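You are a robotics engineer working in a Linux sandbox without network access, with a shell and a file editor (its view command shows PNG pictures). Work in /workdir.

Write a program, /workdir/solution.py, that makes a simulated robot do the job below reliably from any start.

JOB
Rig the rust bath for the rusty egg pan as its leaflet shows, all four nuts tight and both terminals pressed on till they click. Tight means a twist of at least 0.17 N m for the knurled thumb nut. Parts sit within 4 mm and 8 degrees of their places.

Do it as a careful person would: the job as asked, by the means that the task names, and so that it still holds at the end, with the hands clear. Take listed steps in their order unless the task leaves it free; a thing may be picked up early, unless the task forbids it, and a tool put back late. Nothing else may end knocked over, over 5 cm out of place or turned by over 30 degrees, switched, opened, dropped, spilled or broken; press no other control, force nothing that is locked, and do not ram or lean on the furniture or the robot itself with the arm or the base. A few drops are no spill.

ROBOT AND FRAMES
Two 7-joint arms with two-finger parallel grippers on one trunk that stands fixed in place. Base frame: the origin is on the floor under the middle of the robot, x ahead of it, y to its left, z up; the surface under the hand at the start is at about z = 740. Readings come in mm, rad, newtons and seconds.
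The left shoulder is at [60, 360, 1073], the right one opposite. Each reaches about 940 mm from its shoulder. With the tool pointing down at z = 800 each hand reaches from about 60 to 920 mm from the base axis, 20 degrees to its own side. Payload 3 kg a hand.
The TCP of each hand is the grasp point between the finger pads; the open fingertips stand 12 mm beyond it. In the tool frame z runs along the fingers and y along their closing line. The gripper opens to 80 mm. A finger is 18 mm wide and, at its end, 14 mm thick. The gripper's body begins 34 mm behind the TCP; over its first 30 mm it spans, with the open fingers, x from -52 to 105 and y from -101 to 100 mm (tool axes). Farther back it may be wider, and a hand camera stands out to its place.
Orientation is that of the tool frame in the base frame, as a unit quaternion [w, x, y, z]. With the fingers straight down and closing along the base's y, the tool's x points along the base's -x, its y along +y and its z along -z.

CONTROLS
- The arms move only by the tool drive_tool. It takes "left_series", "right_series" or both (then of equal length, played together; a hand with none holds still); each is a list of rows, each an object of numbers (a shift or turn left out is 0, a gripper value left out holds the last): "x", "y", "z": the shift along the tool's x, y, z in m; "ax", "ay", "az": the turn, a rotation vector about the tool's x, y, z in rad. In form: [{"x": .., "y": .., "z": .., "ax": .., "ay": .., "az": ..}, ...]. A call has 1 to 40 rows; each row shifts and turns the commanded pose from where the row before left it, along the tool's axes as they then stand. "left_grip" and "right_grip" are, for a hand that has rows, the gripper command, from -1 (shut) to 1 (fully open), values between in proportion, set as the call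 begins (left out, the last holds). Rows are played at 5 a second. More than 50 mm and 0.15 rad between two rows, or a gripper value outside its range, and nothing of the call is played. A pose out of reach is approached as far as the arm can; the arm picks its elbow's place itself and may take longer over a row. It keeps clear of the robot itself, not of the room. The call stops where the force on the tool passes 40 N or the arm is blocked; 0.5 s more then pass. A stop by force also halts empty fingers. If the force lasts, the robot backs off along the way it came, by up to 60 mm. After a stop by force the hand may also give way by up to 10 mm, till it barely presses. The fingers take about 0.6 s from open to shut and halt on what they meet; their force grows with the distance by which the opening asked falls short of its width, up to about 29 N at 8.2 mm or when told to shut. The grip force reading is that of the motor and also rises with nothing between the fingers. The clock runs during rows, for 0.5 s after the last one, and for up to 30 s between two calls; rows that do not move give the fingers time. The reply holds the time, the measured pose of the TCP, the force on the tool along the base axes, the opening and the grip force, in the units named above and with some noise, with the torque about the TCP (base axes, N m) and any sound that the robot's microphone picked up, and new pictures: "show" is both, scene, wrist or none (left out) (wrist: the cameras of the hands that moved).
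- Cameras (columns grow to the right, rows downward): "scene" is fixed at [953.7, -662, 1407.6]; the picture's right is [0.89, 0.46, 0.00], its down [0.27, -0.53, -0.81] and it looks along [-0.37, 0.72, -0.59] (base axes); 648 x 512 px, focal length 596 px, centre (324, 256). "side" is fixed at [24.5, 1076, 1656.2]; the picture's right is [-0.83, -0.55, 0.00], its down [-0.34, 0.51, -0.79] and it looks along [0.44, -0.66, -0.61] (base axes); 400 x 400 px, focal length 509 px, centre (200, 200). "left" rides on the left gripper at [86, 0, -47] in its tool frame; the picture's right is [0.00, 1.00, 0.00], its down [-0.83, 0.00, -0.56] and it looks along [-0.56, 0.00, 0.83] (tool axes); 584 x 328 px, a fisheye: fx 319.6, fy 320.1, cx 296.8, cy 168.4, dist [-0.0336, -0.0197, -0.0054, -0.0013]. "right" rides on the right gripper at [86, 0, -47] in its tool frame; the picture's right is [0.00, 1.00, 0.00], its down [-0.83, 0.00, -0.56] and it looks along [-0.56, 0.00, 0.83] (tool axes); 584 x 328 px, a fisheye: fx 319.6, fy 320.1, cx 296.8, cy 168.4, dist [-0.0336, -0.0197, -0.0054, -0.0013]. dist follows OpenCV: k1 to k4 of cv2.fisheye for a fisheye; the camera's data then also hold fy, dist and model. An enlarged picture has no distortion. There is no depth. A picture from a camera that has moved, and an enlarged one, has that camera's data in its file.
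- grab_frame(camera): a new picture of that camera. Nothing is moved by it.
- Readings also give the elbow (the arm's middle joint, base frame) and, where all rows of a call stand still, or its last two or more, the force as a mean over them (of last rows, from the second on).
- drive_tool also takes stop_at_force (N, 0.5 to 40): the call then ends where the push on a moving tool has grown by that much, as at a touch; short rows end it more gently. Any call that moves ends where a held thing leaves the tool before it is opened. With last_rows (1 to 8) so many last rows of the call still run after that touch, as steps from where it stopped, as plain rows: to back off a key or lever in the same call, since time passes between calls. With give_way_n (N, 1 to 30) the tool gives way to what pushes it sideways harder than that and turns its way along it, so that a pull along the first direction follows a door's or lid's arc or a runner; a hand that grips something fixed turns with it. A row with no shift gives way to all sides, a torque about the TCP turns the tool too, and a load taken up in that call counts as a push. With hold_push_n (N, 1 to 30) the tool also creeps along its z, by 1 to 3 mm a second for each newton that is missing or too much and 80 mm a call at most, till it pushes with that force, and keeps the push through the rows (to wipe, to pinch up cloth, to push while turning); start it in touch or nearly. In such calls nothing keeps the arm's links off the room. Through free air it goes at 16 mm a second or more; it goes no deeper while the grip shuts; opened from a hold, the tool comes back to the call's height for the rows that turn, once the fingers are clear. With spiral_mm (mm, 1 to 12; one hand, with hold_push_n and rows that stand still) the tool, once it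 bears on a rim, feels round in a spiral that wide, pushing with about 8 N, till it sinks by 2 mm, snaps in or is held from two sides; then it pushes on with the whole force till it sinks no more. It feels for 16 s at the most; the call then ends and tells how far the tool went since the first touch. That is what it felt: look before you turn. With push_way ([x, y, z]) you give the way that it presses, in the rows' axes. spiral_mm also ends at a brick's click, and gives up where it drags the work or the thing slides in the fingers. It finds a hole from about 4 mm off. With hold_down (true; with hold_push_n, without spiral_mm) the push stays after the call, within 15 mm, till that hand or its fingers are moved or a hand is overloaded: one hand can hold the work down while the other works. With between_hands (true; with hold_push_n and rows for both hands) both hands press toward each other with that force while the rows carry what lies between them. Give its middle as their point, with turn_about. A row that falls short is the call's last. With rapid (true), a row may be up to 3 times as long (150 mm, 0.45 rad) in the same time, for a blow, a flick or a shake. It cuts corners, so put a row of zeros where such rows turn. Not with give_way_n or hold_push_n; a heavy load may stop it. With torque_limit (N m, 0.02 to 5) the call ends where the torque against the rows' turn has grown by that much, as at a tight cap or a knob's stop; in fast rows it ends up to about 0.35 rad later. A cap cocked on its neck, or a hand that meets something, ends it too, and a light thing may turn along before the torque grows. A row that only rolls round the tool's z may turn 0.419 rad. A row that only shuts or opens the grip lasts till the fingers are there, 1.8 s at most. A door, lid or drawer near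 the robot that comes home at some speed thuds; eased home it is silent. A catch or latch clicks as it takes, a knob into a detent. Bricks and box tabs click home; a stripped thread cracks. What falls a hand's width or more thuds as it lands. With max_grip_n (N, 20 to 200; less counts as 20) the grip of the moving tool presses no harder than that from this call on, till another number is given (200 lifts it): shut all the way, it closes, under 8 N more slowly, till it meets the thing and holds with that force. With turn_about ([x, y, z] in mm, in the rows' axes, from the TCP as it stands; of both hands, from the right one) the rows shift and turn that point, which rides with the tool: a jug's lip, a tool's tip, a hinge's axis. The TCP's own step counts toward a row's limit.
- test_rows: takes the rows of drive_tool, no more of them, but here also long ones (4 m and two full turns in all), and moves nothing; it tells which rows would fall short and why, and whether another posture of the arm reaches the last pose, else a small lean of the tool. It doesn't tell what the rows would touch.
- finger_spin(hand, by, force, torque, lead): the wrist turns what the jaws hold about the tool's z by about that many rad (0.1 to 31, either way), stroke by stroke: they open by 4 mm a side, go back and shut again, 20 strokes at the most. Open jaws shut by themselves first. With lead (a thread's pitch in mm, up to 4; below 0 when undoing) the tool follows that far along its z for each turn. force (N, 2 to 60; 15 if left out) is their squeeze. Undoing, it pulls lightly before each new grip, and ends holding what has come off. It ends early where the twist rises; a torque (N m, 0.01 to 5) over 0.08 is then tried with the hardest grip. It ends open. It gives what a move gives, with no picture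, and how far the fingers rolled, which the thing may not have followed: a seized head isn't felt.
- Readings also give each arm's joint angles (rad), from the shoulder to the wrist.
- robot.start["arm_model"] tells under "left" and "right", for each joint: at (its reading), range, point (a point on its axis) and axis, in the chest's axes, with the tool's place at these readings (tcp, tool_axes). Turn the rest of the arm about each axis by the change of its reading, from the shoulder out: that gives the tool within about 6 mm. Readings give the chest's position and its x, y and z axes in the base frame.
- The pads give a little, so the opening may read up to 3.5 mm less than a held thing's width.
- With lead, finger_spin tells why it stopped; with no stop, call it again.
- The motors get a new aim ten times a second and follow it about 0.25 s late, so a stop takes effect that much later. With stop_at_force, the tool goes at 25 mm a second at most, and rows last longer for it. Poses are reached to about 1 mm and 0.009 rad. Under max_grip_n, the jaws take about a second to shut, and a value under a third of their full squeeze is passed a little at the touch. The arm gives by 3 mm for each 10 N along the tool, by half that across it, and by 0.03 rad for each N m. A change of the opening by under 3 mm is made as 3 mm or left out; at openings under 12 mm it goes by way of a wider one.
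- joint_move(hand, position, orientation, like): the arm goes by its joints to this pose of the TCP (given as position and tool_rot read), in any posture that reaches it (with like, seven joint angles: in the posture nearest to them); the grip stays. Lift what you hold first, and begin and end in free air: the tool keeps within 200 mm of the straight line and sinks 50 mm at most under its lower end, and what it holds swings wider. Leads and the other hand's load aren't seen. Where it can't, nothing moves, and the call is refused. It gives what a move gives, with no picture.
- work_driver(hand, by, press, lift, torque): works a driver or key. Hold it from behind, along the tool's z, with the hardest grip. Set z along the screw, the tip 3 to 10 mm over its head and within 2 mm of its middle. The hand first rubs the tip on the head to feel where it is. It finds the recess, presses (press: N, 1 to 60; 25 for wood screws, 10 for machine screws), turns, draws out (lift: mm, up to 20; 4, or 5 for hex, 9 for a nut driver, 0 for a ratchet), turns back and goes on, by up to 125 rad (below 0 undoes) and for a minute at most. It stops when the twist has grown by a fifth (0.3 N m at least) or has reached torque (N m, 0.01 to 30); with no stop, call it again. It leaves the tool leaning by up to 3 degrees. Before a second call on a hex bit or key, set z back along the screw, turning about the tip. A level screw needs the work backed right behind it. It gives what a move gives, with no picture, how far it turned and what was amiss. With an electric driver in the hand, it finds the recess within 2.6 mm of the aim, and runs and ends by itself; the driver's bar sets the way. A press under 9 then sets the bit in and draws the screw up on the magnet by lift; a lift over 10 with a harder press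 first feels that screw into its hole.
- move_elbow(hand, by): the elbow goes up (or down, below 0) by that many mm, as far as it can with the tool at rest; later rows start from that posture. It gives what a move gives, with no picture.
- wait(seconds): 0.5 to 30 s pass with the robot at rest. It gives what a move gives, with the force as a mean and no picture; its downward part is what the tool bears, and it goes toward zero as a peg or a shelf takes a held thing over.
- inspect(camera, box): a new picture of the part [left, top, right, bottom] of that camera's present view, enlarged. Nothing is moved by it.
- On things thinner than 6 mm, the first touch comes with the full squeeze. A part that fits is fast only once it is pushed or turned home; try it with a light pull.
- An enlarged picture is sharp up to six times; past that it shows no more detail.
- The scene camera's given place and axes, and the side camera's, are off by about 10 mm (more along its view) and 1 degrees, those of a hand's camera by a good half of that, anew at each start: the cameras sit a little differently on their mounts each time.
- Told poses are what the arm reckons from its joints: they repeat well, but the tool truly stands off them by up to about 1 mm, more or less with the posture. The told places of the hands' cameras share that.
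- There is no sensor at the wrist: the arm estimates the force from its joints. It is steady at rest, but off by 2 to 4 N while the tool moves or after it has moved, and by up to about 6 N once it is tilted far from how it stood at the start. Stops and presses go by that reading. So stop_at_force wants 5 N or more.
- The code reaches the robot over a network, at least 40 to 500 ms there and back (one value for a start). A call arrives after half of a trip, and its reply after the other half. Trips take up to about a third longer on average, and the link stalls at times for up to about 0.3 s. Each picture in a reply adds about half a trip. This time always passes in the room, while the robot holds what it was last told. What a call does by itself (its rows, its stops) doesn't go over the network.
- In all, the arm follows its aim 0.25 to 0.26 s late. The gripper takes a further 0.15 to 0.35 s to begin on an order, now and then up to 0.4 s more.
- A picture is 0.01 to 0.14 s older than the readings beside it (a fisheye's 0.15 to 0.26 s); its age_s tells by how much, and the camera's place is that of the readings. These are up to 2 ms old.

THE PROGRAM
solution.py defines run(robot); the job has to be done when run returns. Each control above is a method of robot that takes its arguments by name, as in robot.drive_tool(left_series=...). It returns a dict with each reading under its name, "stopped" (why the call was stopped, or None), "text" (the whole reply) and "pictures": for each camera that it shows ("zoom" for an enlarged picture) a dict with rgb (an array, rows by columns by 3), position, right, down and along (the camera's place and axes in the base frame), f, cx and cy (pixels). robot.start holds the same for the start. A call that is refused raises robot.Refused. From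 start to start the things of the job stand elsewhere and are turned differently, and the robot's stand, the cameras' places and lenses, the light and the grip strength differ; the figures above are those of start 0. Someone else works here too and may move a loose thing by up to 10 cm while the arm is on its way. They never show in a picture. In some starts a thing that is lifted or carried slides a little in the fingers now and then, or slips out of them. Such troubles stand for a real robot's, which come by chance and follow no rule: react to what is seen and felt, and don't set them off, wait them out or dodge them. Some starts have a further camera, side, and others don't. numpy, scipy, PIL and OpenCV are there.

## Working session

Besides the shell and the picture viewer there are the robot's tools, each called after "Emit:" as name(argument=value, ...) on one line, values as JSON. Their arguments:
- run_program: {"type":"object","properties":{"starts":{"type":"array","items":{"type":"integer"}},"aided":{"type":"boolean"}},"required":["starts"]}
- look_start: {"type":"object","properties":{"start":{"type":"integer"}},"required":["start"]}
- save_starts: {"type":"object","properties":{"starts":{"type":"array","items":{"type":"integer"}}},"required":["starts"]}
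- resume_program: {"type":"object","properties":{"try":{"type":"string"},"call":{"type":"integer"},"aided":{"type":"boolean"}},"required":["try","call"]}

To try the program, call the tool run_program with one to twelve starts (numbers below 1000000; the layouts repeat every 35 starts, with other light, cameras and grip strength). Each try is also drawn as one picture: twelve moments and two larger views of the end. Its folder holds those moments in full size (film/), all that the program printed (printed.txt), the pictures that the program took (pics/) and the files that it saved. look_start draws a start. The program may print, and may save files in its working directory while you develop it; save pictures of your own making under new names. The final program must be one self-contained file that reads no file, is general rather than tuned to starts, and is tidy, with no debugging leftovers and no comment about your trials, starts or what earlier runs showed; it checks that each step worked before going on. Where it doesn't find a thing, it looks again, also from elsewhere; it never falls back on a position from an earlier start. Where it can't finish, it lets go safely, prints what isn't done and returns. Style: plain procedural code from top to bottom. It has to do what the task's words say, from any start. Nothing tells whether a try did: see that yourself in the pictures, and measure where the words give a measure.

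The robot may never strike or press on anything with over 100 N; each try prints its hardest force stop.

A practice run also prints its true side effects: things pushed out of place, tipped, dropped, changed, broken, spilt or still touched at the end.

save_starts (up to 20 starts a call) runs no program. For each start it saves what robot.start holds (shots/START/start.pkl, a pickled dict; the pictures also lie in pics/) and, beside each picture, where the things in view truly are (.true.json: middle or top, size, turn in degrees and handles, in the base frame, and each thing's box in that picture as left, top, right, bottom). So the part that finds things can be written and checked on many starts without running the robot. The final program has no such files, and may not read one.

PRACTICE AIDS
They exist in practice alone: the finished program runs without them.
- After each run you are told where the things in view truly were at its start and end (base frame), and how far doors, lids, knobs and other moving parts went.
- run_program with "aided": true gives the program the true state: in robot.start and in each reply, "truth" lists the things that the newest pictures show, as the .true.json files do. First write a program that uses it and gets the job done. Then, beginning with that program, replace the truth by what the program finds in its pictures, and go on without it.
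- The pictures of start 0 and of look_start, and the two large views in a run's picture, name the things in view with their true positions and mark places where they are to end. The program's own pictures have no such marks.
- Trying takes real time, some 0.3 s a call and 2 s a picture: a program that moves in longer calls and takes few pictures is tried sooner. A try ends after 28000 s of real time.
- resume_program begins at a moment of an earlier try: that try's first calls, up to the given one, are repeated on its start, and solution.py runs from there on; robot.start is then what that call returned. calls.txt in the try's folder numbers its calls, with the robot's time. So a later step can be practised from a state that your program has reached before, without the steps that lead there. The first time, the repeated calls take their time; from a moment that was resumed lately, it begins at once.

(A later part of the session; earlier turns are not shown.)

```bash
cd /workdir; cat src/50_planning*; 
```

```text
# ---------------------------------------------------------------- choosing grips and places

GAPS = (9.0, 6.0)           # by how much the fingers open wider than the part: with room, and in a tight place
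WORST_PICKS = (4.0, 12.0)   # how awkward it may be to take it
CLOSING = {'x': [spin('z', 90)], 'y': [np.eye(4)], 'z': [spin('x', 90), spin('x', -90)]}
RANDOM = np.random.default_rng(0)


def room_in(heights):
    """The height map widened by each of the margins that a hand wants."""
    return {margin: swollen(heights, margin) for margin in (2, 4, 5, 7, 8, 11)}


def easiest_postures(hand, poses):
    """For each tool pose: the forearm's frame in the arm's easiest posture with the elbow up, and the strain of that posture."""
    least, most = LINK['robot'].start['arm_model'][hand]['range'][6]
    rolls = SIDE[hand] * np.linspace(least + 0.2, most - 0.2, 32)
    wrists = poses[:, None] @ np.array([frame((0, 0, -207), (0, 0, np.pi + roll)) @ shift(-88) for roll in rolls])
    way = wrists[..., :3, 3] - apply(inv(BASE[hand]), (60, SIDE[hand] * 360, 1073))
    reach, outward = norm(way, axis=-1), unit(way * [1, 1, 0])
    # Shoulder, elbow and wrist form a triangle; the forearm's axis is cranked against its side.
    dip = np.arccos(np.minimum((reach ** 2 + 392.8 ** 2 - 326.6 ** 2) / (2 * 392.8 * reach), 1)) + 0.212 - np.arcsin(way[..., 2] / reach)
    along = np.cos(dip)[..., None] * outward - np.sin(dip)[..., None] * [0, 0, 1]
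    x, askew, z = np.einsum('pkij,pki->jpk', wrists[..., :3, :3], along)
    bend = np.arctan2(x, z)
    twist = np.arccos(np.clip((np.cross(outward, [0, 0, 1]) * wrists[..., :3, 1]).sum(-1), -1, 1))
    strain = (askew / 0.25) ** 2 + (twist / 1.7) ** 4 + twist * ramp(bend, 0.3, -0.1) + 3 * ramp(bend, -0.1, -0.4)
    strain[(strain > 4.5) | (bend < -0.4) | (reach < 230) | (reach > 710)] = np.inf
    best = np.arange(len(poses)), strain.argmin(1)
    forearms = wrists[best]
    forearms[:, :3, :3] = forearms[:, :3, :3] @ Rotation.from_rotvec(bend[best][:, None] * [0, 1, 0]).as_matrix()
    return forearms, strain[best]


def failures_near(hand, poses):
    """For each tool pose: how often the hand has failed to get to its like."""
    return sum((norm((poses - failed)[:, :3, 3], axis=1) < 25) & ((poses * failed)[:, :3, :3].sum((1, 2)) > 2.65)
               for failed in AWKWARD[hand])


def awkwardness(hand, poses, openings, room):
    """For each tool pose: how it strains the arm and how near the hand comes to things; infinite where it can't be."""
    lean, roll = np.degrees(np.arccos(np.clip(-poses[:, 2, 2], -1, 1))), np.abs(poses[:, 2, 1])
    yaw = np.arctan2(-poses[:, 0, 1], poses[:, 1, 1]) + SIDE[hand] * math.radians(60)
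    costs = (lean / 45) ** 2 + 4 * roll - 0.3 * np.cos(yaw) + 3 * failures_near(hand, poses) + RANDOM.uniform(0.3, 0.4, len(poses))
    costs[(lean > 92) | (roll > 0.25)] = np.inf
    fingers = [solid for size in openings for solid in both_fingers(FINGER, size)['solids']]
    bodies = (skin(fingers, 6), 0), (skin(PALM['solids'], 13), 3), (skin(FOREARM['solids'], 30), 3)
    possible = np.flatnonzero(np.isfinite(costs))
    for some in (possible[first:first + 500] for first in range(0, len(possible), 500)):
        forearms, strain = easiest_postures(hand, poses[some])
        costs[some] += strain
        for frames, (points, extra) in zip((poses[some], poses[some], forearms), bodies if room else ()):
            left = np.isfinite(costs[some])
            placed = placed_at(frames[left], points)
            for margin, above, fine in ((2, 1, np.inf), (4, 1.8, 1.5), (8, 2.4, 0.6)):
                costs[some[left]] += np.where(over(placed, room[margin + extra]).min(1) < above + extra, fine, 0)
    return costs


def first_reachable(hand, poses, costs, missed):
    """The index of the cheapest pose that the hand can get to, or None. Poses out of reach are noted in `missed`."""
    for index in np.argsort(costs)[:np.isfinite(costs).sum()]:
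        pose = poses[index]
        if all(norm(turn_of(inv(other) @ pose)) > 0.3 or norm((other - pose)[:3, 3]) > 25 for other in missed):
            park(OTHER[hand])
            if reachable(hand, pose):
                return index
            missed.append(pose)
    return None


def holds_of(name, tight):
    """The ways to pinch the part, each with its width and a cost for being off the middle of the part or the pads.

    For a tight place they are many more, scattered over the faces that can be pinched.
    """
    part = PARTS[name]
    body, found = skin(part['shape']['solids'], 3), []
    for height, axis, size, along, across in part['pinches']:
        choices = [(closing, 0, 0, angle, back, side) for closing, angle, back, side in
                   itertools.product(CLOSING[axis], range(0, 360, 10), (0, 4, 7.5, 10), (0, -4, 4))]
        for k in range(2500 * tight):
            spot = np.clip(RANDOM.uniform(-1.4, 1.4, 4), -1, 1) * [across, along, 5, 5]
            choices.append((CLOSING[axis][k % len(CLOSING[axis])], *spot[:2], RANDOM.uniform(0, 360), 5 + spot[2], spot[3]))
        for closing, x, z, angle, back, side in choices:
            hold = shift(z=height) @ closing @ frame((x, 0, z), (0, math.radians(angle), 0)) @ shift(side, 0, -back)
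            aside, between, ahead = np.abs(apply(inv(hold), body) + [0, 0, 200]).T
            if ahead.min() > 167 and not ((between > size / 2 + 0.6) & (aside < 10.5) & (ahead < 213)).any():
                found.append((hold, size, (back / 8) ** 2 + (side / 4) ** 2 + (x / (across + 1)) ** 2 + (z / (along + 1)) ** 2))
    return found


def costs_of(hand, poses, holds, room, gap):
    """The tool poses for each hold on each of the part's poses, and their awkwardness."""
    tools = poses[None] @ np.array([hold for hold, _, _ in holds])[:, None]
    sizes, costs = np.array([size for _, size, _ in holds]), np.zeros(tools.shape[:2])
    for size in set(sizes):
        costs[sizes == size] = awkwardness(hand, tools[sizes == size].reshape(-1, 4, 4), (size, size + gap), room).reshape(-1, len(poses))
    return tools, costs


def rests_on(name, sides, spots, room):
    """Poses of the part on the spots, and how awkward it is to take it from there so that it can be set upright."""
    part = PARTS[name]
    body, poses = skin(part['shape']['solids'], 4), []
    for side, spot in itertools.product(sides, spots):
        side = side @ frame(-heart_of(name))
        if norm(apply(part['pose'], heart_of(name)) - spot) > 40:
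            poses += list(turned(frame(spot) @ shift(z=-apply(side, body)[:, 2].min()), 18, side))
    poses = np.array([pose for pose in poses if over(apply(pose, body), room[7]).min() > -0.5])
    if not len(poses):
        return poses, np.zeros(0)
    holds = [hold for hold in holds_of(name, False) if hold[0][2, 2] < -0.4]
    costs = costs_of('right', poses, holds, room, GAPS[0])[1].min(0)
    best = np.argsort(costs)[:min(60, np.isfinite(costs).sum())]
    return poses[best], costs[best]


def places_for(name, tight, aside, room):
    """Where the part may go next, from the seat to a mere roomy spot: the holds that will do, its poses there and their costs.

    A part that is only to go aside gets neither its seat nor its stand.
    """
    part = PARTS[name]
    if not aside:
        yield [(part['hold'], part['width'], 0)], turned(on_tank(part['seat']), part['turns']), 0, True
    holds = holds_of(name, tight)
    if not aside and (apart(part['shape'], part['pose'], part['stand']) > 40 or tilt_of(part['pose']) > 10):
        yield holds, turned(part['stand'], 36 if part['small'] else part['turns']), 0, False
    lying = [spin(axis, 90 * sign) for axis in ('y' if part['turns'] > 4 else 'yx') for sign in SIGNS]
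    if 'nut' in name or 'cap' in name:
        rests = [([np.eye(4)], ROOMY_SPOTS), (lying, ROOMY_SPOTS)] + ([] if aside else [(lying, [part['stand'][:3, 3]])])
    else:
        rests = [(lying, ROOMY_SPOTS)] if part['small'] or 'anode' in name else []
    for sides, spots in rests:
        yield holds, *rests_on(name, sides, spots, room), False


def hands_for(name):
    return PARTS[name]['taker'], OTHER[PARTS[name]['taker']]


def plan(name, tight, aside):
    """How the part is to be taken, if it can be: the hold, its width, the opening, where it goes and whether that is its seat."""
    part = PARTS[name]
    room = room_in(height_map(name))
    twins, gap = turned(part['pose'], part['turns']), GAPS[tight]
    known, missed = {}, {'left': [], 'right': []}
    choices = ((place, hand) for place in places_for(name, tight, aside, room) for hand in hands_for(name))
    for (holds, targets, onward, is_seat), hand in choices:
        if (hand, is_seat) not in known:
            known[hand, is_seat] = costs_of(hand, twins, holds, room, gap)
        picks, pick_costs = known[hand, is_seat]
        pick_costs = np.where(pick_costs < WORST_PICKS[tight], pick_costs, np.inf)
        usable = np.flatnonzero(np.isfinite(pick_costs.min(1)))
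        if not len(usable) or not len(targets):
            continue
        puts, put_costs = costs_of(hand, targets, [holds[k] for k in usable], None if is_seat else room, part['slack'] - 1)
        put_costs += onward
        totals = pick_costs.min(1)[usable] + put_costs.min(1) + [holds[k][2] for k in usable]
        for row in np.argsort(totals)[:np.isfinite(totals).sum()]:
            twin = first_reachable(hand, picks[usable[row]], pick_costs[usable[row]], missed[hand])
            target = None if twin is None else first_reachable(hand, puts[row], put_costs[row], missed[hand])
            if target is not None:
                part.update(pose=twins[twin], taker=hand)
                hold, size, _ = holds[usable[row]]
                return hold, size, size + gap, targets[target], is_seat
    return None


def plan_drag(name):
    """A tool pose with the shut fingertips on the part's top and a shift that takes it to where it can be pinched, or None."""
    part = PARTS[name]
    hand, pose, room = part['taker'], part['pose'], room_in(height_map(name))
    heart, body = apply(pose, heart_of(name)), apply(pose, skin(part['shape']['solids'], 3))
    touches = list(itertools.product(range(0, 360, 10), (0, 10, -10, 20, -20, 30, -30, -45), (0, 5, -5), (0, 7, -7)))
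    top = shift(*heart[:2], body[:, 2].max())
    poses = np.array([top @ spin('z', yaw) @ downward((x, y, 0), 0, pitch) @ shift(-8 * np.sign(pitch), 0, -12)
                      for yaw, pitch, x, y in touches])
    extras = np.array([abs(pitch) / 20 + abs(x) / 4 + abs(y) / 14 for _, pitch, x, y in touches])
    costs = awkwardness(hand, poses, [2], room) + extras
    keep = np.argsort(costs)[:min(150, np.isfinite(costs).sum())]
    poses, extras = poses[keep], extras[keep]
    rolls = part['turns'] > 4 and tilt_of(pose) > 20
    ways = [sign * unit(pose[:3, 2] * [1, 1, 0]) for sign in SIGNS] if rolls else turned(np.eye(4), 12)[:, :3, 0]
    holds = [hold for hold in holds_of(name, False) if hold[2] in ((7.5 / 8) ** 2, (10 / 8) ** 2)]
    ground, options = height_map(name), []
    for way in (length * direction for direction in ways for length in (15, 28, 42, 60)):
        stages = np.linspace(0.25, 1, 4)[:, None] * way
        underfoot = over(heart + 1.2 * stages, ground) - over(heart, ground)
        if over(body + stages[:, None], room[2]).min() < -3 or underfoot.max() > 3:
            continue
        costs = np.max([awkwardness(hand, frame(share * way) @ poses, [2], room) for share in (0, 0.5, 1)], axis=0) + extras
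        if np.isfinite(costs).any():
            after = costs_of(hand, frame(way) @ turned(pose, part['turns']), holds, room, GAPS[0])[1].min()
            options += [(cost + after + norm(way) / 30, start, way) for cost, start in zip(costs, poses)]
    best = first_reachable(hand, [start for _, start, _ in options], np.array([cost for cost, _, _ in options]), [])
    return None if best is None else options[best][1:]
```

```bash
cd /workdir; sed -n 225,327p runs/035_start229/log.txt | cut -c1-220
```

```text
[670] --- advance nut 2  t 1253.8
[676] search: nut 2 cover=0.79 q=0.56 heart=[ 212.2 -221.8   12. ] axis=[-0.46  0.19  0.87] from=[ 220. -242.   11.]
[682] search: nut 2 cover=0.87 q=0.70 heart=[ 212.5 -222.3   12.1] axis=[-0.34  0.94 -0.  ] from=[ 212. -222.   12.]
[684] PLAN nut 2 right size 25.6 [ 141. -335.   72.] pick [ 211.3 -218.5   19.6] [-102.5 -146.8    2.2] lean 2 90 2.6s
[687] grasp: nut 2 q=0.83 [ 215.5 -231.8   12. ] [-55.3 -76.6 -52.9] d=[-0.2 -0.5 -0.1] [-0.  -0.  -0.1]
[691] regauge: nut 2 q=0.83 [ 215.3 -231.9   56.7] [-55.5 -76.5 -53.1] d=[ 0.1 -0.1  0. ] [ 0.  -0.1  0. ]
[694] regauge: nut 2 q=0.88 [ 140.8 -334.7   79.6] [   0.2    0.1 -110. ] d=[ 0.1 -0.  -0.1] [0.  0.3 0. ]
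[697]   > drive_tool stopped in row 4 (right hand): touch
[697] let go nut 2 [ 140.9 -335.3   73.3] [  -0.    -0.2 -110. ] lean 90 w 23.5 F [-0.6, -1.0, 1.0]
[699] --- advance nut 2  t 1309.2
[705] refined: nut 2 q=0.90 [ 141.3 -335.5   73.2] [   0.3   -0.1 -110. ] d=[ 0.1  0.4 -0.1] [ 0.   0.3 -0. ]
[705] refined: nut 2 q=0.91 [ 141.2 -335.5   73.2] [   0.    0. -110.] d=[ 0. -0. -0.] [ 0. -0. -0.]
[707] PLAN nut 2 right size 25.5 seat pick [ 141.2 -335.5   88.7] [-76.  163.2   0. ] lean 0 0 0.3s
[709] grasp: nut 2 q=0.92 [ 141.2 -335.7   73.2] [ 0.  0. 50.] d=[-0.  -0.2 -0. ] [-0.  0.  0.]
[713] regauge: nut 2 q=0.94 [ 141.2 -335.8  118. ] [ 0.2  0.  50.2] d=[ 0.1 -0.1 -0.1] [-0.  -0.1  0. ]
[714] DROPPED nut 2 [ 140.1 -334.6  142. ] [ 1.1  4.9 52. ]
[715]   > drive_tool heard: thud
[717] TROUBLE the nut 2 was dropped for practice
[719] --- advance nut 2  t 1338.3
[725] refined: nut 2 q=0.13 [ 140.6 -334.5   73.5] [ 0.1 -0.9 50. ] d=[0.6 1.2 0.3] [-0.3 -0.8  0. ]
[725] refined: nut 2 q=0.14 [ 140.5 -334.6   73.6] [ 0. -0. 50.] d=[-0.   0.   0.1] [0. 0. 0.]
[725] search: nut 2 cover=0.06 q=0.16 heart=[ 126.1 -343.    12.6] axis=[-0.58 -0.81  0.  ] from=[ 141. -336.   83.]
[752] sightings nut 2 [   4. -370.    6.] [ 227. -152.    5.] [  64. -368.   11.]
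[752] sightings black cap [ 120. -395.    7.] [ 325. -348.   -1.]
[752] sightings red cap [ 165. -317.   10.]
[760] search: nut 2 cover=0.85 q=0.84 heart=[   2.8 -366.7   10.3] axis=[-0. -0.  1.] from=[   4. -370.    6.]
[762] PLAN nut 2 right size 25.5 seat pick [   2.8 -366.7   16.3] [-20.1 178.9   0. ] lean 0 0 0.3s
[765] grasp: nut 2 q=0.93 [   2.3 -367.3    0.7] [ 0.  -0.  12.8] d=[-0.5 -0.6 -0. ] [ 0. -0.  0.]
[769] regauge: nut 2 q=0.92 [   1.5 -367.2   45.7] [-0.1 -0.4 12.8] d=[ 0.1 -0.2 -0.2] [ 0.  -0.1  0. ]
[771] gauge: nut 2 q=0.86 [-58.9  89.8 183.4] [ 0.2  0.  89.9] d=[-0.2  0.1 -0.2] [-0.  -0.1 -0. ] [ 0.1 -0.1 -0.1] [ 0.  0. -0.]
[771] refit: anode 2 q=0.81 [-58.1  89.8  13.6] [0.  0.2 0.1] d=[-0.1 -0.  -0. ] [ 0.  -0.1 -0. ] [ 0.1 -0.1 -0.1] [ 0.  0. -0.]
[775] gauge: nut 2 q=0.90 [-57.8  90.1 159. ] [ 0.4 -0.2 89.9] d=[ 0.2 -0.   0. ] [ 0.  -0.3  0. ] [-0.   0.   0.1] [0. 0. 0.]
[776]   > finger_spin fingers rolled: 17.977 | strokes: 7
[777]   > finger_spin fingers rolled: 15.533 | strokes: 6
[778]   > finger_spin fingers rolled: 4.451 | strokes: 4 | stopped: the twist at the wrist rose to the torque asked for
[778] let go nut 2 [-57.9  89.7 153.8] [  0.6  -0.4 111. ] lean 0 w 37.5 F [1.3, 0.1, 2.8]
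[781] fasten: nut 2 q=0.81 [-58.1  90.4 152.9] [ 0.2  0.  90. ] d=[0.4 0.1 0.4] [ 0.1 -0.1 -0. ] [ 0.  -0.1 -0. ] [ 0.  0. -0.]
[781] === checkpoint nut2 t 1602.3
[781] --- advance nut 3  t 1602.3
[788] search: nut 3 cover=0.89 q=0.91 heart=[ 225.7 -152.8   10.1] axis=[-0. -0.  1.] from=[ 227. -152.    5.]
[790] PLAN nut 3 right size 25.5 seat pick [ 225.7 -152.8   16.1] [  0.4 180.    0. ] lean 0 0 0.3s
[793] grasp: nut 3 q=0.96 [ 225.5 -152.9    0.6] [-0.  -0.  -0.3] d=[-0.1 -0.1  0. ] [-0. -0. -0.]
[796]   > drive_tool stopped in row 4 (right hand): the held thing left the tool; the commanded pose is now the measured one
[796] TROUBLE the nut 3 slipped out of the fingers
[798] --- advance nut 3  t 1626.0
[804] search: nut 3 cover=0.86 q=0.67 heart=[ 223.6 -154.2   10.3] axis=[-0. -0.  1.] from=[ 226. -153.   10.]
[806] PLAN nut 3 right size 25.5 seat pick [ 223.6 -154.2   16.3] [ -8.5 179.8   0. ] lean 0 0 0.3s
[809] grasp: nut 3 q=0.97 [ 224.6 -154.2    0.8] [-0.  -0.   5.4] d=[ 1. -0.  0.] [ 0. -0. -0.]
[813] regauge: nut 3 q=0.87 [ 224.  -154.1   46.2] [ 0.1 -0.1  5.5] d=[ 0.2 -0.  -0.5] [ 0.  -0.1 -0. ]
[815] gauge: nut 3 q=0.84 [ 58.6 -89.5 183.5] [-0.1  0.  49.8] d=[-0.4 -0.1  0.1] [-0.   0.1 -0. ] [-0.1 -0.4 -0. ] [0. 0. 0.]
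[815] refit: anode 3 q=0.57 [ 57.9 -90.1  13.7] [ 0.2 -0.1  0. ] d=[ 0.1 -0.1 -0. ] [0.1 0.1 0. ] [-0.1 -0.4 -0. ] [0. 0. 0.]
[819] gauge: nut 3 q=0.80 [ 57.8 -89.8 159. ] [-0.2 -0.  49.6] d=[-0.1  0.1  0.1] [-0.   0.1  0. ] [-0.3 -0.4  0.2] [ 0.  0. -0.]
[820]   > finger_spin fingers rolled: 17.453 | strokes: 7
[821]   > finger_spin fingers rolled: 15.708 | strokes: 6
[822]   > finger_spin fingers rolled: 4.992 | strokes: 4 | stopped: the twist at the wrist rose to the torque asked for
[822] let go nut 3 [ 58.1 -90.3 153. ] [-0.4  0.3 66. ] lean 0 w 37.0 F [-0.3, 1.5, 0.4]
[825] fasten: nut 3 q=0.86 [ 58.2 -90.  152.7] [ 0.1  0.3 50. ] d=[ 0.2 -0.1  0.2] [ 0.2  0.2 -0. ] [-0.   0.  -0.4] [0. 0. 0.]
[825] === checkpoint nut3 t 1822.1
[825] --- advance nut 4  t 1822.1
[832] search: nut 4 cover=0.70 q=0.71 heart=[  64.4 -367.9   11.9] axis=[1.   0.09 0.  ] from=[  64. -368.   11.]
[832] NO PLAN nut 4 False
[834] PLAN nut 4 right size 25.6 [ 141. -335.   72.] pick [  74.5 -367.    16. ] [175.6   7.6 -34.7] lean 22 68 8.6s
[837] grasp: nut 4 q=0.83 [  54.6 -368.7   11.9] [-124.9   -5.  -124.8] d=[-0.3 -0.1  0. ] [-0.   0.  -0.3]
[841] regauge: nut 4 q=0.81 [  54.8 -369.2   56.8] [-125.1   -4.8 -124.9] d=[-0.   0.1 -0.2] [-0.  -0.1 -0. ]
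[842] DROPPED nut 4 [  56.4 -370.3   87.5] [-126.9  -11.  -118.5]
[845] TROUBLE the nut 4 was dropped for practice
[847] --- advance nut 4  t 1882.6
[854] search: nut 4 cover=0.00 q=0.20 heart=[  65.8 -369.3   12. ] axis=[ 0.98  0.19 -0.  ] from=[  64. -368.   12.]
[882] sightings nut 4 [ 129. -355.   10.]
[882] sightings black cap [ 175. -433.    1.] [ 319. -339.   25.]
[882] sightings red cap [ 165. -317.    9.]
[889] search: nut 4 cover=0.80 q=0.83 heart=[ 131.2 -355.8    5.5] axis=[ 0.  0. -1.] from=[ 129. -355.   10.]
[891] PLAN nut 4 right size 25.6 [ 136. -343.   85.] pick [ 131.  -357.4   16.1] [-118.6 -103.3  -31.8] lean 30 60 9.4s
[895] grasp: nut 4 q=0.77 [ 130.8 -356.    15. ] [135.8 118.2   0. ] d=[-0.4 -0.2  0. ] [-0. -0. -0.]
[899] regauge: nut 4 q=0.65 [ 130.7 -355.7   59.7] [-135.8 -118.    -0.3] d=[ 0.8 -0.1  0.2] [0.  0.2 0. ]
[902] regauge: nut 4 q=0.69 [ 136.4 -342.5   92.8] [-46.5  81.   47.1] d=[-0.3 -0.   0.6] [ 0. -0.  0.]
[905] let go nut 4 [ 136.7 -342.9   84.1] [-46.9  80.8  46.6] lean 60 w 23.5 F [0.2, -1.6, 1.9]
[907] --- advance nut 4  t 2000.9
[913] search: nut 4 cover=0.65 q=0.70 heart=[ 141.8 -333.9   84. ] axis=[0.5  0.87 0.  ] from=[ 141. -335.   84.]
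[915] PLAN nut 4 right size 25.6 [ 141. -335.   72.] pick [ 145.9 -326.3   89. ] [  60.5 -108.6   39.2] lean 60 30 6.5s
[918] grasp: nut 4 q=0.78 [ 136.7 -342.5   84. ] [-49.   79.1  44.3] d=[-0.4 -0.4 -0. ] [-0.  0.  0.]
[922] regauge: nut 4 q=0.77 [ 136.4 -342.3  129.4] [-49.1  79.6  44.3] d=[-0.  -0.  -0.2] [-0.   0.3  0. ]
[925] regauge: nut 4 q=0.66 [ 140.4 -335.    79.6] [ -0.  -0. 100.] d=[-0.2 -0.   0. ] [-0.  -0.1  0. ]
[928]   > drive_tool stopped in row 4 (right hand): touch
[928] let go nut 4 [ 141.4 -334.6   73.3] [ -0.  -0. 100.] lean 30 w 23.5 F [1.4, 1.3, -0.2]
[930] --- advance nut 4  t 2046.8
[936] refined: nut 4 q=0.89 [ 142.  -334.9   73. ] [ -0.7  -0.8 100. ] d=[-0.4 -0.5 -0.3] [-0.9 -0.  -0. ]
[936] refined: nut 4 q=0.88 [ 141.8 -334.9   73. ] [  0.  -0. 100.] d=[-0.  0. -0.] [-0.  0. -0.]
[938] PLAN nut 4 right size 25.5 seat pick [ 141.8 -334.9   88.5] [-115.7  137.9    0. ] lean 0 0 0.3s
[940] grasp: nut 4 q=0.81 [ 141.4 -335.1   73. ] [ 0.  0. 80.] d=[-0.3 -0.2  0. ] [-0.  0. -0.]
[944] regauge: nut 4 q=0.87 [ 141.  -334.4  118.5] [ 0.1  0.1 80.1] d=[-0.2 -0.1 -0.2] [0.  0.3 0. ]
[946] gauge: nut 4 q=0.91 [-58.6 -89.5 183.4] [-0.  -0.1 49.9] d=[-0.2  0.   0.3] [ 0.  -0.2 -0. ] [-0.2  0.  -0.1] [ 0.  0. -0.]
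[946] refit: anode 4 q=0.70 [-58.5 -90.3  13.6] [ 0.  -0.   0.2] d=[-0.  -0.2 -0. ] [ 0.2 -0.  -0. ] [-0.2  0.  -0.1] [ 0.  0. -0.]
[949]   > drive_tool stopped in row 3 (right hand): touch
[950] gauge: nut 4 q=0.85 [-58.6 -90.4 159.3] [-0.1 -0.2 50. ] d=[-0.2  0.   0.2] [-0.  0. -0.] [-0.4  0.1  0.3] [ 0.  0. -0.]
[951]   > finger_spin fingers rolled: 18.151 | strokes: 7
[952]   > finger_spin fingers rolled: 15.708 | strokes: 6
[953]   > finger_spin fingers rolled: 3.892 | strokes: 4 | stopped: the twist at the wrist rose to the torque asked for
[953] let go nut 4 [-57.5 -89.4 152.6] [ 0.2 -0.2 88.8] lean 0 w 38.4 F [0.4, 0.6, 0.7]
[956] fasten: nut 4 q=0.82 [-58.  -89.8 153.2] [ 0.1 -0.  50. ] d=[0.1 0.1 0.7] [ 0.1 -0.1 -0. ] [-0.7 -0.3  0.5] [ 0.  0. -0.]
[956] === checkpoint nut4 t 2234.2
[956] --- advance black cap  t 2234.2
[964] search: black cap cover=0.59 q=0.50 heart=[ 174.2 -432.5    1.7] axis=[ 0.83 -0.56 -0.  ] from=[ 175. -433.    1.]
```

```bash
cd /workdir; cat src/60_handling* src/70_job*
```

```text
# ---------------------------------------------------------------- taking parts and setting them down

def lower(hand, *goals, force):
    """Goes down through the goals till something is felt, in short rows at the end."""
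    if move(hand, *goals[:-1], shift(z=6) @ goals[-1], step=5, stop_at_force=force):
        move(hand, goals[-1], step=2, stop_at_force=force)


def grasp(name, hold, size, opening):
    part = PARTS[name]
    hand = part['taker']
    travel(hand, part['pose'] @ hold, opening, above=35)
    pivot = frame(apply(part['pose'], heart_of(name))) if part['small'] else part['pose']
    pose, quality = fit_part(name, [look(hand)], part['pose'], (1.5, 1.5, 0.2, *np.divide(part['sway'], 3), 0.015), pivot=pivot)
    if 0 < quality < 0.25:
        raise Trouble(f'the {name} is no longer where it was')
    goal = pose @ hold
    must_move(hand, shift(z=25) @ goal, goal, step=8, stop_at_force=10)
    set_opening(hand, 0)
    if abs(width(hand) - size) > 2.5:
        set_opening(hand, opening)
        raise Trouble(f'the {name} is not between the fingers')
    miss = (inv(tool(hand)) @ goal)[:3, 3] * [1, 0, 1]
    part.update(hand=hand, size=size, grip=frame(miss) @ inv(hold), pose=pose)


def fit_held(name, views, now, wary):
    """Measures how the part sits in the tool at `now`; if wary, also where it has slid or swung between the pads."""
    part = PARTS[name]
    spread = (1.5, 0.3, 1, 0.004, 0.03, 0.004) if part['small'] else (3, 0.4, 3, 0.004, 0.05, 0.004)
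    pose, quality = fit_part(name, views, now @ part['grip'], spread, pivot=now)
    down = unit(-now[2, :3] * [1, 0, 1])
    slips = [frame(length * down) for length in (4, 8, 13, 19, 26)]
    slips += [shift(4 * x, 0, 4 * z) for x, z in ((1, 0), (-1, 0), (0, 1), (0, -1))] + [spin('y', angle) for angle in (-12, -6, 6, 12)]
    if wary and quality < 0.75:
        best = max((fit_part(name, views, now @ slip @ part['grip'], spread, pivot=now) for slip in slips), key=lambda fit: fit[1])
        if best[1] > max(quality + 0.1, 0.45):
            pose, quality = best
    if quality > 0.25:
        part['grip'] = inv(now) @ pose


def regauge(name):
    """Measures the grip with the hand's own camera."""
    hand = PARTS[name]['hand']
    fit_held(name, [look(hand)], tool(hand), True)


def way_up(name):
    """The tool's goals for lifting the held part: out of a rack the way it leans, and from the table's edge in over the board."""
    part = PARTS[name]
    hand, pose = part['hand'], part['pose']
    start = aimed(hand)
    if part['small'] and apply(pose, heart_of(name))[0] < TABLE_EDGE + 50:
        room, body = room_in(height_map()), skin(part['shape']['solids'], 4)
        for inward in (75, 50, 25):
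            shifts = np.array([shift(inward * t, 0, 22 + 23 * t) for t in np.linspace(0, 1, 6)])
            costs = awkwardness(hand, shifts @ start, [part['size']], room)
            if costs.max() < costs[0] + 1.5 and over(placed_at(shifts @ pose, body), room[5]).min() > 3:
                return [shifts[0] @ start, shifts[-1] @ start]
    up = pose[:3, 2] if tilt_of(pose) < (40 if is_racked(name) else 10) else np.array([0, 0, 1])
    return [frame(45 * up) @ start]


def lift(name):
    """Lifts the part. Where it slides far in the fingers, it is set back."""
    part = PARTS[name]
    hand, taken = part['hand'], part['grip']
    start, goals = aimed(hand), way_up(name)
    must_move(hand, *goals, step=15)
    # One camera sees too little of a large part; its grip is measured over the tank, with both.
    if part['small']:
        regauge(name)
    if abs(width(hand) - part['size']) > 2.5 or norm((part['grip'] @ inv(taken))[:3, 3]) > 12:
        lower(hand, shift(z=-3) @ (start if len(goals) == 1 else at_height(goals[-1], start[2, 3])), force=7)
        let_go(name)
        raise Trouble(f'the {name} slid in the fingers')


def drag(name, start, way):
    """Draws a part that the fingers can't get round into the open, with the shut fingertips on its top."""
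    hand = PARTS[name]['taker']
    travel(hand, start, opening=0, above=15)
    if move(hand, shift(z=-6) @ start, step=3, stop_at_force=5):
        raise Trouble(f'the {name} is no longer where it was')
    pressed = shift(z=-2) @ tool(hand)
    move(hand, pressed, frame(way) @ pressed, step=4)
    must_move(hand, shift(z=40) @ aimed(hand), step=15)
    PARTS[name]['pose'] = frame(way) @ PARTS[name]['pose']


def let_go(name):
    part = PARTS[name]
    hand, pose = part['hand'], pose_of(name)
    clear = shift(z=60) @ aimed(hand)
    set_opening(hand, max(part['size'], width(hand)) + part['slack'])
    part.update(hand=None, pose=pose)
    # After a press the commanded pose lies deep, and the first move falls short.
    if not move(hand, clear, step=15):
        must_move(hand, clear, step=15)


def put_down(name, target):
    """Sets the held part down at the pose, feeling about where it should sink into something and does not."""
    part = PARTS[name]
    hand = part['hand']
    points = apply(target, skin(part['shape']['solids'], 4))
    above = 8 - min(0, over(points, height_map()).min())
    travel(hand, target @ inv(part['grip']), above=above)
    regauge(name)
    goal = target @ inv(part['grip'])
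    across = np.append(unit(goal[:2, 1]), 0)
    for along, aside in ((0, 0), (3, 0), (-3, 0), (0, 3), (0, -3), (6, 0), (-6, 0), (3, 3), (-3, 3), (3, -3), (-3, -3)):
        off = frame(along * np.cross(across, (0, 0, 1)) + aside * across)
        must_move(hand, shift(z=above) @ off @ goal, step=10)
        lower(hand, shift(z=-1.5) @ off @ goal, force=7)
        if goal[2, 3] + 4 < tool(hand)[2, 3] < goal[2, 3] + above - 20:
            lower(hand, off @ goal, force=16)
        if tool(hand)[2, 3] < goal[2, 3] + max(9, above / 4):
            return let_go(name)
        must_move(hand, at_height(aimed(hand), goal[2, 3] + above), step=10)
    raise Trouble(f'the {name} does not go down where it is to stand')


def lay_aside(name):
    """Sets the held part down on a free spot, as it is held."""
    hand = PARTS[name]['hand']
    points = apply(pose_of(name), skin(PARTS[name]['shape']['solids'], 4))
    foot = np.append(points[:, :2].mean(0), points[:, 2].min())
    others = [apply(PARTS[other]['pose'], heart_of(other)) for other in loose_parts() if PARTS[other]['pose'] is not None]
    spot = max((spot for spot in ROOMY_SPOTS if spot[2] == 0), key=lambda spot: min([norm(other - spot) for other in others] + [60]))
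    goal = frame(spot - foot) @ tool(hand)
    travel(hand, goal, above=40)
    lower(hand, shift(z=-6) @ goal, force=7)
    let_go(name)


# ---------------------------------------------------------------- seating parts on the tank

def registered(view):
    """The view with the arm's error taken out, by where it shows the tank."""
    tank, _ = fit_part('tank', [view], PARTS['tank']['pose'], (0.8, 0.8, 0.8, 0, 0, 0.003), (2.5, 1.5, 1, 1), on_tank(shift(z=RIM)))
    error = on_tank(inv(tank))
    return dict(view, pose=error @ view['pose'], error=error)


def watch_tank(hand):
    """Puts the idle hand where its camera sees the work on the tank."""
    for yaw in (65, 80, 95):
        goal = on_tank(viewpoint((0, 0, 185), 400, -SIDE[hand] * yaw, 25))
        if norm(aimed(hand)[:3, 3] - goal[:3, 3]) < 5:
            return
        if reachable(hand, goal):
            return travel(hand, goal, opening=80)
    raise Trouble(f'the {hand} hand cannot get a view of the tank')


def work_views(name, hand):
    """The working hand's picture and, for a large part, the idle hand's."""
    views = [look(hand)] + ([] if PARTS[name]['small'] else [look_at(OTHER[hand], name, pose_of(name))])
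    return [registered(view) for view in views]


def gauge(name, wary):
    """Measures the grip over the tank. Gives the views and the arm's error against the tank."""
    hand = PARTS[name]['hand']
    views = work_views(name, hand)
    fit_held(name, views, views[0]['error'] @ tool(hand), wary)
    return views, views[0]['error']


def refit(name, views):
    """Measures anew where a seated part stands in its play. Gives how it is off its seat."""
    part = PARTS[name]
    pose, quality = fit_part(name, views, part['pose'], (0.5, 0.5, 0.2, 0.006, 0.006, 0.01), (3, 2, 1, 1))
    if quality > 0.3:
        part['pose'] = pose
    return part['pose'] @ inv(on_tank(part['seat']))


def way_in(name, seat, views):
    """The poses that the part has to pass, from just over its seat down."""
    part = PARTS[name]
    if part['base']:
        seat = frame(apply(refit(part['base'], views), seat[:3, 3]) - seat[:3, 3]) @ seat
    hover = shift(z=part['entry']) @ seat
    if name != 'bridge':
        return [hover, seat]
    handle = apply(PARTS['tank']['pose'], (0, 0, 188))
    hover = shift(*(apply(refit('pan', views), handle) - handle)[:2]) @ hover
    return [hover, shift(z=-25) @ hover, shift(z=25) @ seat, seat]


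def line_up(name, seat):
    """Brings the held part over its seat. Gives the tool's goals from there down."""
    part = PARTS[name]
    hand = part['hand']
    for k in range(4):
        views, error = gauge(name, k == 0)
        poses = [inv(error) @ pose for pose in way_in(name, seat, views)]
        off = apart(part['shape'], pose_of(name), at_height(poses[0], pose_of(name)[2, 3]))
        must_move(hand, poses[0] @ inv(part['grip']), step=10)
        if off < 4:
            break
    steady = aimed(hand)
    steady[:3, 3] = -tool(hand)[:3, :3] @ part['grip'][:3, 3]
    return [frame(pose[:3, 3]) @ steady for pose in poses]


def lower_onto(name, target):
    """Lowers the held part into its seat, but for the way that it is screwed or pressed. Gives the seat as it now stands."""
    part = PARTS[name]
    hand, proud, seat = part['hand'], part['proud'], inv(PARTS['tank']['pose']) @ target
    for forces in ((8, 14), (14, 18, 18)):
        travel(hand, on_tank(seat) @ inv(part['grip']), above=part['entry'] + 16)
        if not part['small']:
            watch_tank(OTHER[hand])
        for force in forces:
            goals = line_up(name, on_tank(seat))
            lower(hand, *goals[:-1], shift(z=proud - 2.5) @ goals[-1], force=force)
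            _, error = gauge(name, False)
            if is_home(name, error @ pose_of(name), on_tank(seat), proud):
                return on_tank(seat)
            must_move(hand, at_height(aimed(hand), goals[0][2, 3]), step=10)
        follow_tank(hand)
    raise Trouble(f'the {name} does not go down onto its seat')


def screw_down(name):
    hand = PARTS[name]['hand']
    for _ in range(6):
        reply = call('finger_spin', hand=hand, by=31, force=15, torque=0.27, lead=1.0)
        AIM[hand] = told_pose(hand)
        if 'rose to the torque' in reply['text'] or 'shut on nothing' in reply['text']:
            break
    return 'rose to the torque' in reply['text']


def press_on(name):
    hand = PARTS[name]['hand']
    for force in (27, 30, 30):
        call('drive_tool', **{hand + '_series': [{'z': 0.0}] * 15}, hold_push_n=force)
        AIM[hand] = told_pose(hand)
        if any('snap' in sound or 'click' in sound for sound in SOUNDS):
            return True
    return False


def is_home(name, pose, seat, proud):
    """Whether the part stands in its seat, but for `proud` mm."""
    askew = tilt_of(pose) if PARTS[name]['turns'] > 4 else math.degrees(norm(turn_of(inv(seat) @ pose)))
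    off = apply(pose, heart_of(name)) - apply(seat, heart_of(name))
    return norm(off[:2]) + askew / 2 < 4.5 and -2.5 < off[2] < proud + 2


def fasten(name, seat):
    """Makes the part fast on its seat, lets go of it and looks whether it sits there."""
    part = PARTS[name]
    hand = part['hand']
    fast = screw_down(name) if 'nut' in name else press_on(name) if 'cap' in name else True
    let_go(name)
    part['pose'] = seat
    pose, quality = fit_part(name, work_views(name, hand), seat, (1.5, 1.5, 1, 0.02, 0.02, 0.02))
    if not (fast and quality > 0.25 and is_home(name, pose, seat, 0)):
        raise Trouble(f'the {name} does not sit fast on its seat')
    part.update(pose=pose, done=True)
# ---------------------------------------------------------------- the job

def choose_hand(name):
    """Picks a hand that reaches both the stand and the seat of a large part. Gives False where that is in doubt."""
    part = PARTS[name]
    pick, put = part['stand'] @ part['hold'], on_tank(part['seat']) @ part['hold']
    for hand, make_way in zip(hands_for(name), (watch_tank, park)):
        if np.any(failures_near(hand, np.array([pick, put]))):
            return False
        make_way(OTHER[hand])
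        if reachable(hand, pick, shift(z=part['entry'] + 35) @ put, put):
            part['taker'] = hand
            return True
    return False


def check_stand(name):
    """Looks whether a large part is at its stand, and notes how it stands."""
    part = PARTS[name]
    middle, size = middle_and_size(name, part['stand'])
    approach(part['taker'], viewpoint(middle, max(1.15 * size, 230), 0, -10), opening=80)
    views = [look_at(part['taker'], name, part['stand'])]
    slides = (0, -10, 10, -20, 20, -30, 30) if np.ptp(part['shape']['edges'][:, 0, 1]) > 120 else (0,)
    pose, quality = max((fit_part(name, views, shift(y=slide) @ part['stand'], (3, 3, 0.4, *part['sway'], 0.04), (6, 4, 3, 2, 1, 1))
                         for slide in slides), key=lambda fit: fit[1])
    if quality > 0.35:
        part['pose'] = pose
    return quality > 0.35


def plain_way(name):
    """How a large part goes straight from its stand to its seat, if it can; told as by plan()."""
    part = PARTS[name]
    if not choose_hand(name):
        if 'link' in name:
            part['stand'] = PARTS['bridge']['stand']
        return None
    if not check_stand(name):
        return None
    opening, heights = part['width'] + 20, swollen(height_map(name), 3)
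    fingers = skin(both_fingers(FINGER, opening)['solids'], 4)
    for slide in (0, -4, -8, -12, -18, -24, 4, 8) if 'link' in name else (0,):
        hold = shift(y=slide) @ part['hold']
        if over(apply(part['pose'] @ hold, fingers), heights).min() > 0:
            return hold, part['width'], opening, on_tank(part['seat']), True
    return None


def free_up(name, aside):
    """Draws a part that the fingers can't get round into the open, or else takes a loose neighbour out of its way."""
    pull = plan_drag(name)
    if pull:
        return drag(name, *pull)
    body = apply(PARTS[name]['pose'], skin(PARTS[name]['shape']['solids'], 5))
    gaps = {other: norm(body - apply(PARTS[other]['pose'], heart_of(other)), axis=1).min()
            for other in loose_parts() if other != name and PARTS[other]['pose'] is not None}
    for other in [] if aside else sorted(gaps, key=gaps.get):
        if gaps[other] < 80 and attempt(other, aside=True) is None:
            return
    raise Trouble(f'the fingers cannot get at the {name}')


def advance(name, aside):
    """Takes the part one step on: into the open, to a better stand, onto its seat or merely aside."""
    part = PARTS[name]
    way = None if part['small'] else plain_way(name)
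    if way is None:
        locate(name)
        way = plan(name, False, aside) or plan(name, True, aside)
    if way is None:
        return free_up(name, aside)
    hold, size, opening, target, is_seat = way
    grasp(name, hold, size, opening)
    if not is_seat:
        lift(name)
        return put_down(name, target)
    seats = turned(on_tank(part['seat']), part['turns'])
    seat = min(seats, key=lambda seat: apart(part['shape'], seat, part['pose']))
    if not is_home(name, part['pose'], seat, part['proud'] + 1):
        SOUNDS.clear()
        lift(name)
        seat = lower_onto(name, target)
    fasten(name, seat)


def recover(name):
    """Gets the hand clear after a step that failed. A part that is still held goes back to where it was taken from."""
    part = PARTS[name]
    hand = part['taker']
    if not part['hand'] or width(hand) < 0.5:
        part['hand'] = None
        set_opening(hand, max(width(hand), part.get('size', 0)) + part['slack'])
    move(hand, shift(z=40) @ tool(hand), step=15)
    if part['hand']:
        try:
            put_down(name, part['pose'])
        except Trouble:
            if part['hand']:
                lay_aside(name)


def attempt(name, aside=False):
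    """Tries one step with the part. Gives what went wrong, or None."""
    try:
        advance(name, aside)
    except Trouble as trouble:
        print(f'Trying again: {trouble}.')
        recover(name)
        return str(trouble)
    return None


def install(name):
    troubles = []
    for _ in range(20):
        troubles.append(attempt(name))
        if PARTS[name]['done']:
            return
        if troubles[-1] and troubles.count(troubles[-1]) > 5:
            break
    raise Trouble(f'the {name} could not be fitted')


def check_rig():
    """Looks the finished rig over from two sides."""
    views = []
    park('left')
    for yaw in (40, 130):
        approach('right', on_tank(viewpoint((0, 0, 140), 330, yaw, -5)), opening=80)
        views.append(registered(look('right')))
    for name, part in PARTS.items():
        if part['small'] or 'link' in name:
            pose, quality = fit_part(name, views, part['pose'], (1.5, 1.5, 1, 0.02, 0.02, 0.02))
            part['done'] = quality > 0.2 and is_home(name, pose, part['pose'], 0)


def stand_clear():
    """Lets go of whatever is still held, on the first thing that bears it, and takes the hands away."""
    for name, part in PARTS.items():
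        if part['hand']:
            lower(part['hand'], at_height(aimed(part['hand']), 0), force=7)
            let_go(name)
    for hand in BASE:
        park(hand)


def run(robot):
    lay_out_kit()
    try:
        find_tank(robot)
        for name in [name for name, part in PARTS.items() if not part['done']]:
            if name == 'thermometer':
                measure_post()
            install(name)
        check_rig()
    except Exception as trouble:
        print(f'Stopping: {trouble}.')
    try:
        stand_clear()
    except Exception as trouble:
        print(f'The hands are not all clear: {trouble}.')
    undone = [name for name, part in PARTS.items() if not part['done']]
    print('Not done: ' + ', '.join(undone) if undone else 'The rust bath is rigged.')
```

```bash
cd /workdir; cat src/25_world*; grep -n "CLUTTER" src/*; ls runs/035_start229/pics | tail -12; ls runs/035_start229/film
```

```text
# ---------------------------------------------------------------- what stands on the table

TABLE = -12.0
TABLE_EDGE = -140
MAP_CORNER = np.array([-500, -800])
BOARD = block((-116.5, 243), around(840), (TABLE, 0))
RACKS = joined(
    block((15, 55), (-374.5, -160), (0, 30)),
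    block((123, 157), (-275, -175), (0, 50)),
    *[mere_bulk(block((133, 222), (s * 68, s * 85), (0, 28))) for s in SIGNS],
    *[mere_bulk(block((-102, 148), around(6, 275 + s * 40), (0, 14))) for s in SIGNS])
CLUTTER = joined(
    block((-108, 184), (-790, -450), (TABLE, 17)),
    rod(40, (TABLE, 63), 243, -454),
    block((212, 490), (-790, -490), (TABLE, 130)),
    block((311, 490), (-490, -371), (TABLE, 18)),
    block((254, 490), (-340, -50), (TABLE, 27)),
    block((320, 490), (-330, -40), (TABLE, 55)),
    block((-110, 490), (437, 790), (TABLE, 40)),
    block((235, 490), (445, 790), (TABLE, 90)),
    block((266, 490), (-15, 420), (TABLE, 15)),
    *[block((280 + 20 * k, 490), (-10, 420), (TABLE, 40 + 40 * k)) for k in range(8)])
POST_TOP = shift(140, -335, 72)
ROOMY_SPOTS = [(-50, -230, 0), (-50, -300, 0), (35, -267.5, 30), (35, -322.5, 30), (-50, -365, 0)]


def lay_out_kit():
    """Lists the parts in the leaflet's order.

    A part waits at `pose`, belongs at `seat`, which `base` carries, and comes clear of it `entry` mm higher up;
    the last `proud` mm are screwed or pressed. It is seated in the grip `hold`, `width` wide, and let go by
    opening `slack` wider. If it lies so that this grip is not to be had, it is taken at one of its `pinches`
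    (height, axis, width, leeway along and across) and set upright at its `stand`, where it may `sway` about
    x and y. `turns` counts its like sides.
    """
    def add(name, shape, seat, pose=None, **facts):
        PARTS[name] = dict(shape=shape, seat=seat, pose=pose, hand=None, done=False, base=None, small=pose is None,
                           taker='right', stand=POST_TOP if pose is None else pose, sway=(0.002, 0.002), turns=1,
                           proud=0, slack=6)
        PARTS[name].update(facts)

    for name, shape in (('tank', joined(TANK, mere_bulk(TANK_FITTINGS))), ('racks', RACKS), ('clutter', mere_bulk(CLUTTER))):
        add(name, shape, np.eye(4), np.eye(4), done=True)
    add('post', POST, POST_TOP, POST_TOP, done=True)
    add('pan', PAN, shift(z=17), shift(140, -225, 3), colour='rust', entry=58, sway=(0.03, 0.03), hold=downward((0, 0, 164)), width=16.6,
        pinches=[(135, 'y', 16.6, 20, 0), (135, 'x', 8, 20, 0)])
    for k, (x, seat) in enumerate(((148, -33), (203, 33)), 1):
        add(f'screen {k}', SCREEN, shift(seat, 0, 14), shift(x), colour='grey', entry=114, sway=(0.002, 0.03), taker='left', turns=2,
            hold=downward((0, 45, 118), -90), width=3, pinches=[(114, 'x', 3, 4, 80)])
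    for k, (x, y) in enumerate(CORNERS, 1):
        add(f'anode {k}', ANODE, shift(x, y, 14), shift(35, -130 - 55 * k), colour='grey', entry=114, sway=(0.03, 0.03), turns=4,
            hold=downward((0, 0, 126)), width=14, pinches=[(118, 'x', 14, 10, 5), (118, 'y', 14, 10, 5)])
    add('bridge', BRIDGE, shift(z=RIM), shift(127, 275, 14), colour='brown', entry=76, taker='left', slack=3.5,
        hold=downward((0, -45, 16), -90), width=32, pinches=[(8, 'x', 32, 2, 40)])
    add('thermometer', THERMOMETER, shift(0, -59.5, 64), colour='grey', entry=74, base='bridge', turns=36, stand=POST_TOP @ shift(z=-68),
        hold=downward((0, 0, 83)), width=24,
        pinches=[(74.5, 'y', 24, 4, 0), (74.5, 'z', 13, 7, 7), (15, 'y', 3.6, 8, 0), (42, 'y', 3.6, 18, 0)])
    link = dict(colour='rust', entry=21, taker='left', turns=2, hold=downward((0, 24, 7.5), -90, 15), width=16,
                pinches=[(3.3, 'x', 16, 0, 20)])
    for k, (x, y) in enumerate(((-80, 90), (-32, -90)), 1):
        add(f'short link {k}', SHORT_LINK, shift(0, y, 146) @ spin('z', 90), shift(x, 275, 14), **link)
    add('long link', LONG_LINK, shift(58, 0, 149), shift(16, 275, 14), **link)
    add('terminal link', TERMINAL_LINK, shift(-58, 0, 149), shift(64, 275, 14), **link)
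    for k, (x, y) in enumerate(CORNERS, 1):
        add(f'nut {k}', NUT, shift(x, y, 152.5), colour='brass', entry=15, proud=5.5, base=f'anode {k}', turns=36,
            hold=downward((0, 0, 15.5)), width=25.5, pinches=[(9.5, 'y', 25.6, 3, 0), (7.5, 'z', 15, 3.5, 3.5)])
    add('black cap', BLACK_CAP, shift(z=174), colour='black', entry=21, proud=5, base='pan', turns=2,
        hold=downward((0, 0, 18), 90), width=16.4,
        pinches=[(12, 'x', 16.4, 7, 9), (12, 'y', 26.2, 7, 5), (11.3, 'z', 22.6, 9, 5)])
    add('red cap', RED_CAP, shift(-58, 0, 154.5), colour='red', entry=19, proud=5, base='terminal link', turns=36,
        hold=downward((0, 0, 18)), width=19, pinches=[(11, 'y', 19, 6, 0), (11, 'z', 22, 3.5, 3.5)])


def is_racked(name):
    """Whether the part waits upright in a rack."""
    return max(PARTS[name]['sway']) > 0.01


def pose_of(name):
    part = PARTS[name]
    return tool(part['hand']) @ part['grip'] if part['hand'] else part['pose']


def on_tank(pose):
    return PARTS['tank']['pose'] @ pose


def solids_of(names):
    return [solid for name in names if pose_of(name) is not None for solid in moved(PARTS[name]['shape'], pose_of(name))['solids']]


def among(view, *left_out):
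    """The view with all that may hide the named parts."""
    return dict(view, blockers=view['blockers'] + solids_of(name for name in PARTS if name not in left_out))


def height_map(*left_out):
    """How high things stand, mm by mm, without the named parts and those in the hands."""
    lying = solids_of(name for name, part in PARTS.items() if name not in left_out and not part['hand'])
    heights = np.full((1600, 1000), TABLE, np.float32)
    heights[:, :TABLE_EDGE - 5 - MAP_CORNER[0]] = -100
    for points in sorted((skin([solid], solid[1].max() / 3) for solid in BOARD['solids'] + lying), key=lambda points: points[:, 2].max()):
        cv2.fillConvexPoly(heights, cv2.convexHull(np.rint(points[:, :2] - MAP_CORNER).astype(np.int32)), float(points[:, 2].max()))
    return heights


def swollen(heights, margin):
    return cv2.dilate(heights, cv2.getStructuringElement(cv2.MORPH_ELLIPSE, (2 * margin + 1,) * 2))


def over(points, heights):
    """How high each point is over the map."""
    cells = np.clip(np.rint(points[..., :2] - MAP_CORNER).astype(int), 0, np.array(heights.shape[::-1]) - 1)
    return points[..., 2] - heights[cells[..., 1], cells[..., 0]]
src/25_world.py:12:CLUTTER = joined(
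src/25_world.py:42:    for name, shape in (('tank', joined(TANK, mere_bulk(TANK_FITTINGS))), ('racks', RACKS), ('clutter', mere_bulk(CLUTTER))):
973_zoom.json
973_zoom.png
976_zoom.json
976_zoom.png
982_zoom.json
982_zoom.png
986_zoom.json
986_zoom.png
989_zoom.json
989_zoom.png
997_zoom.json
997_zoom.png
00_0s.png
01_62s.png
02_115s.png
03_182s.png
04_298s.png
05_505s.png
06_830s.png
07_1031s.png
08_1322s.png
09_1721s.png
10_2134s.png
11_2568s.png
```

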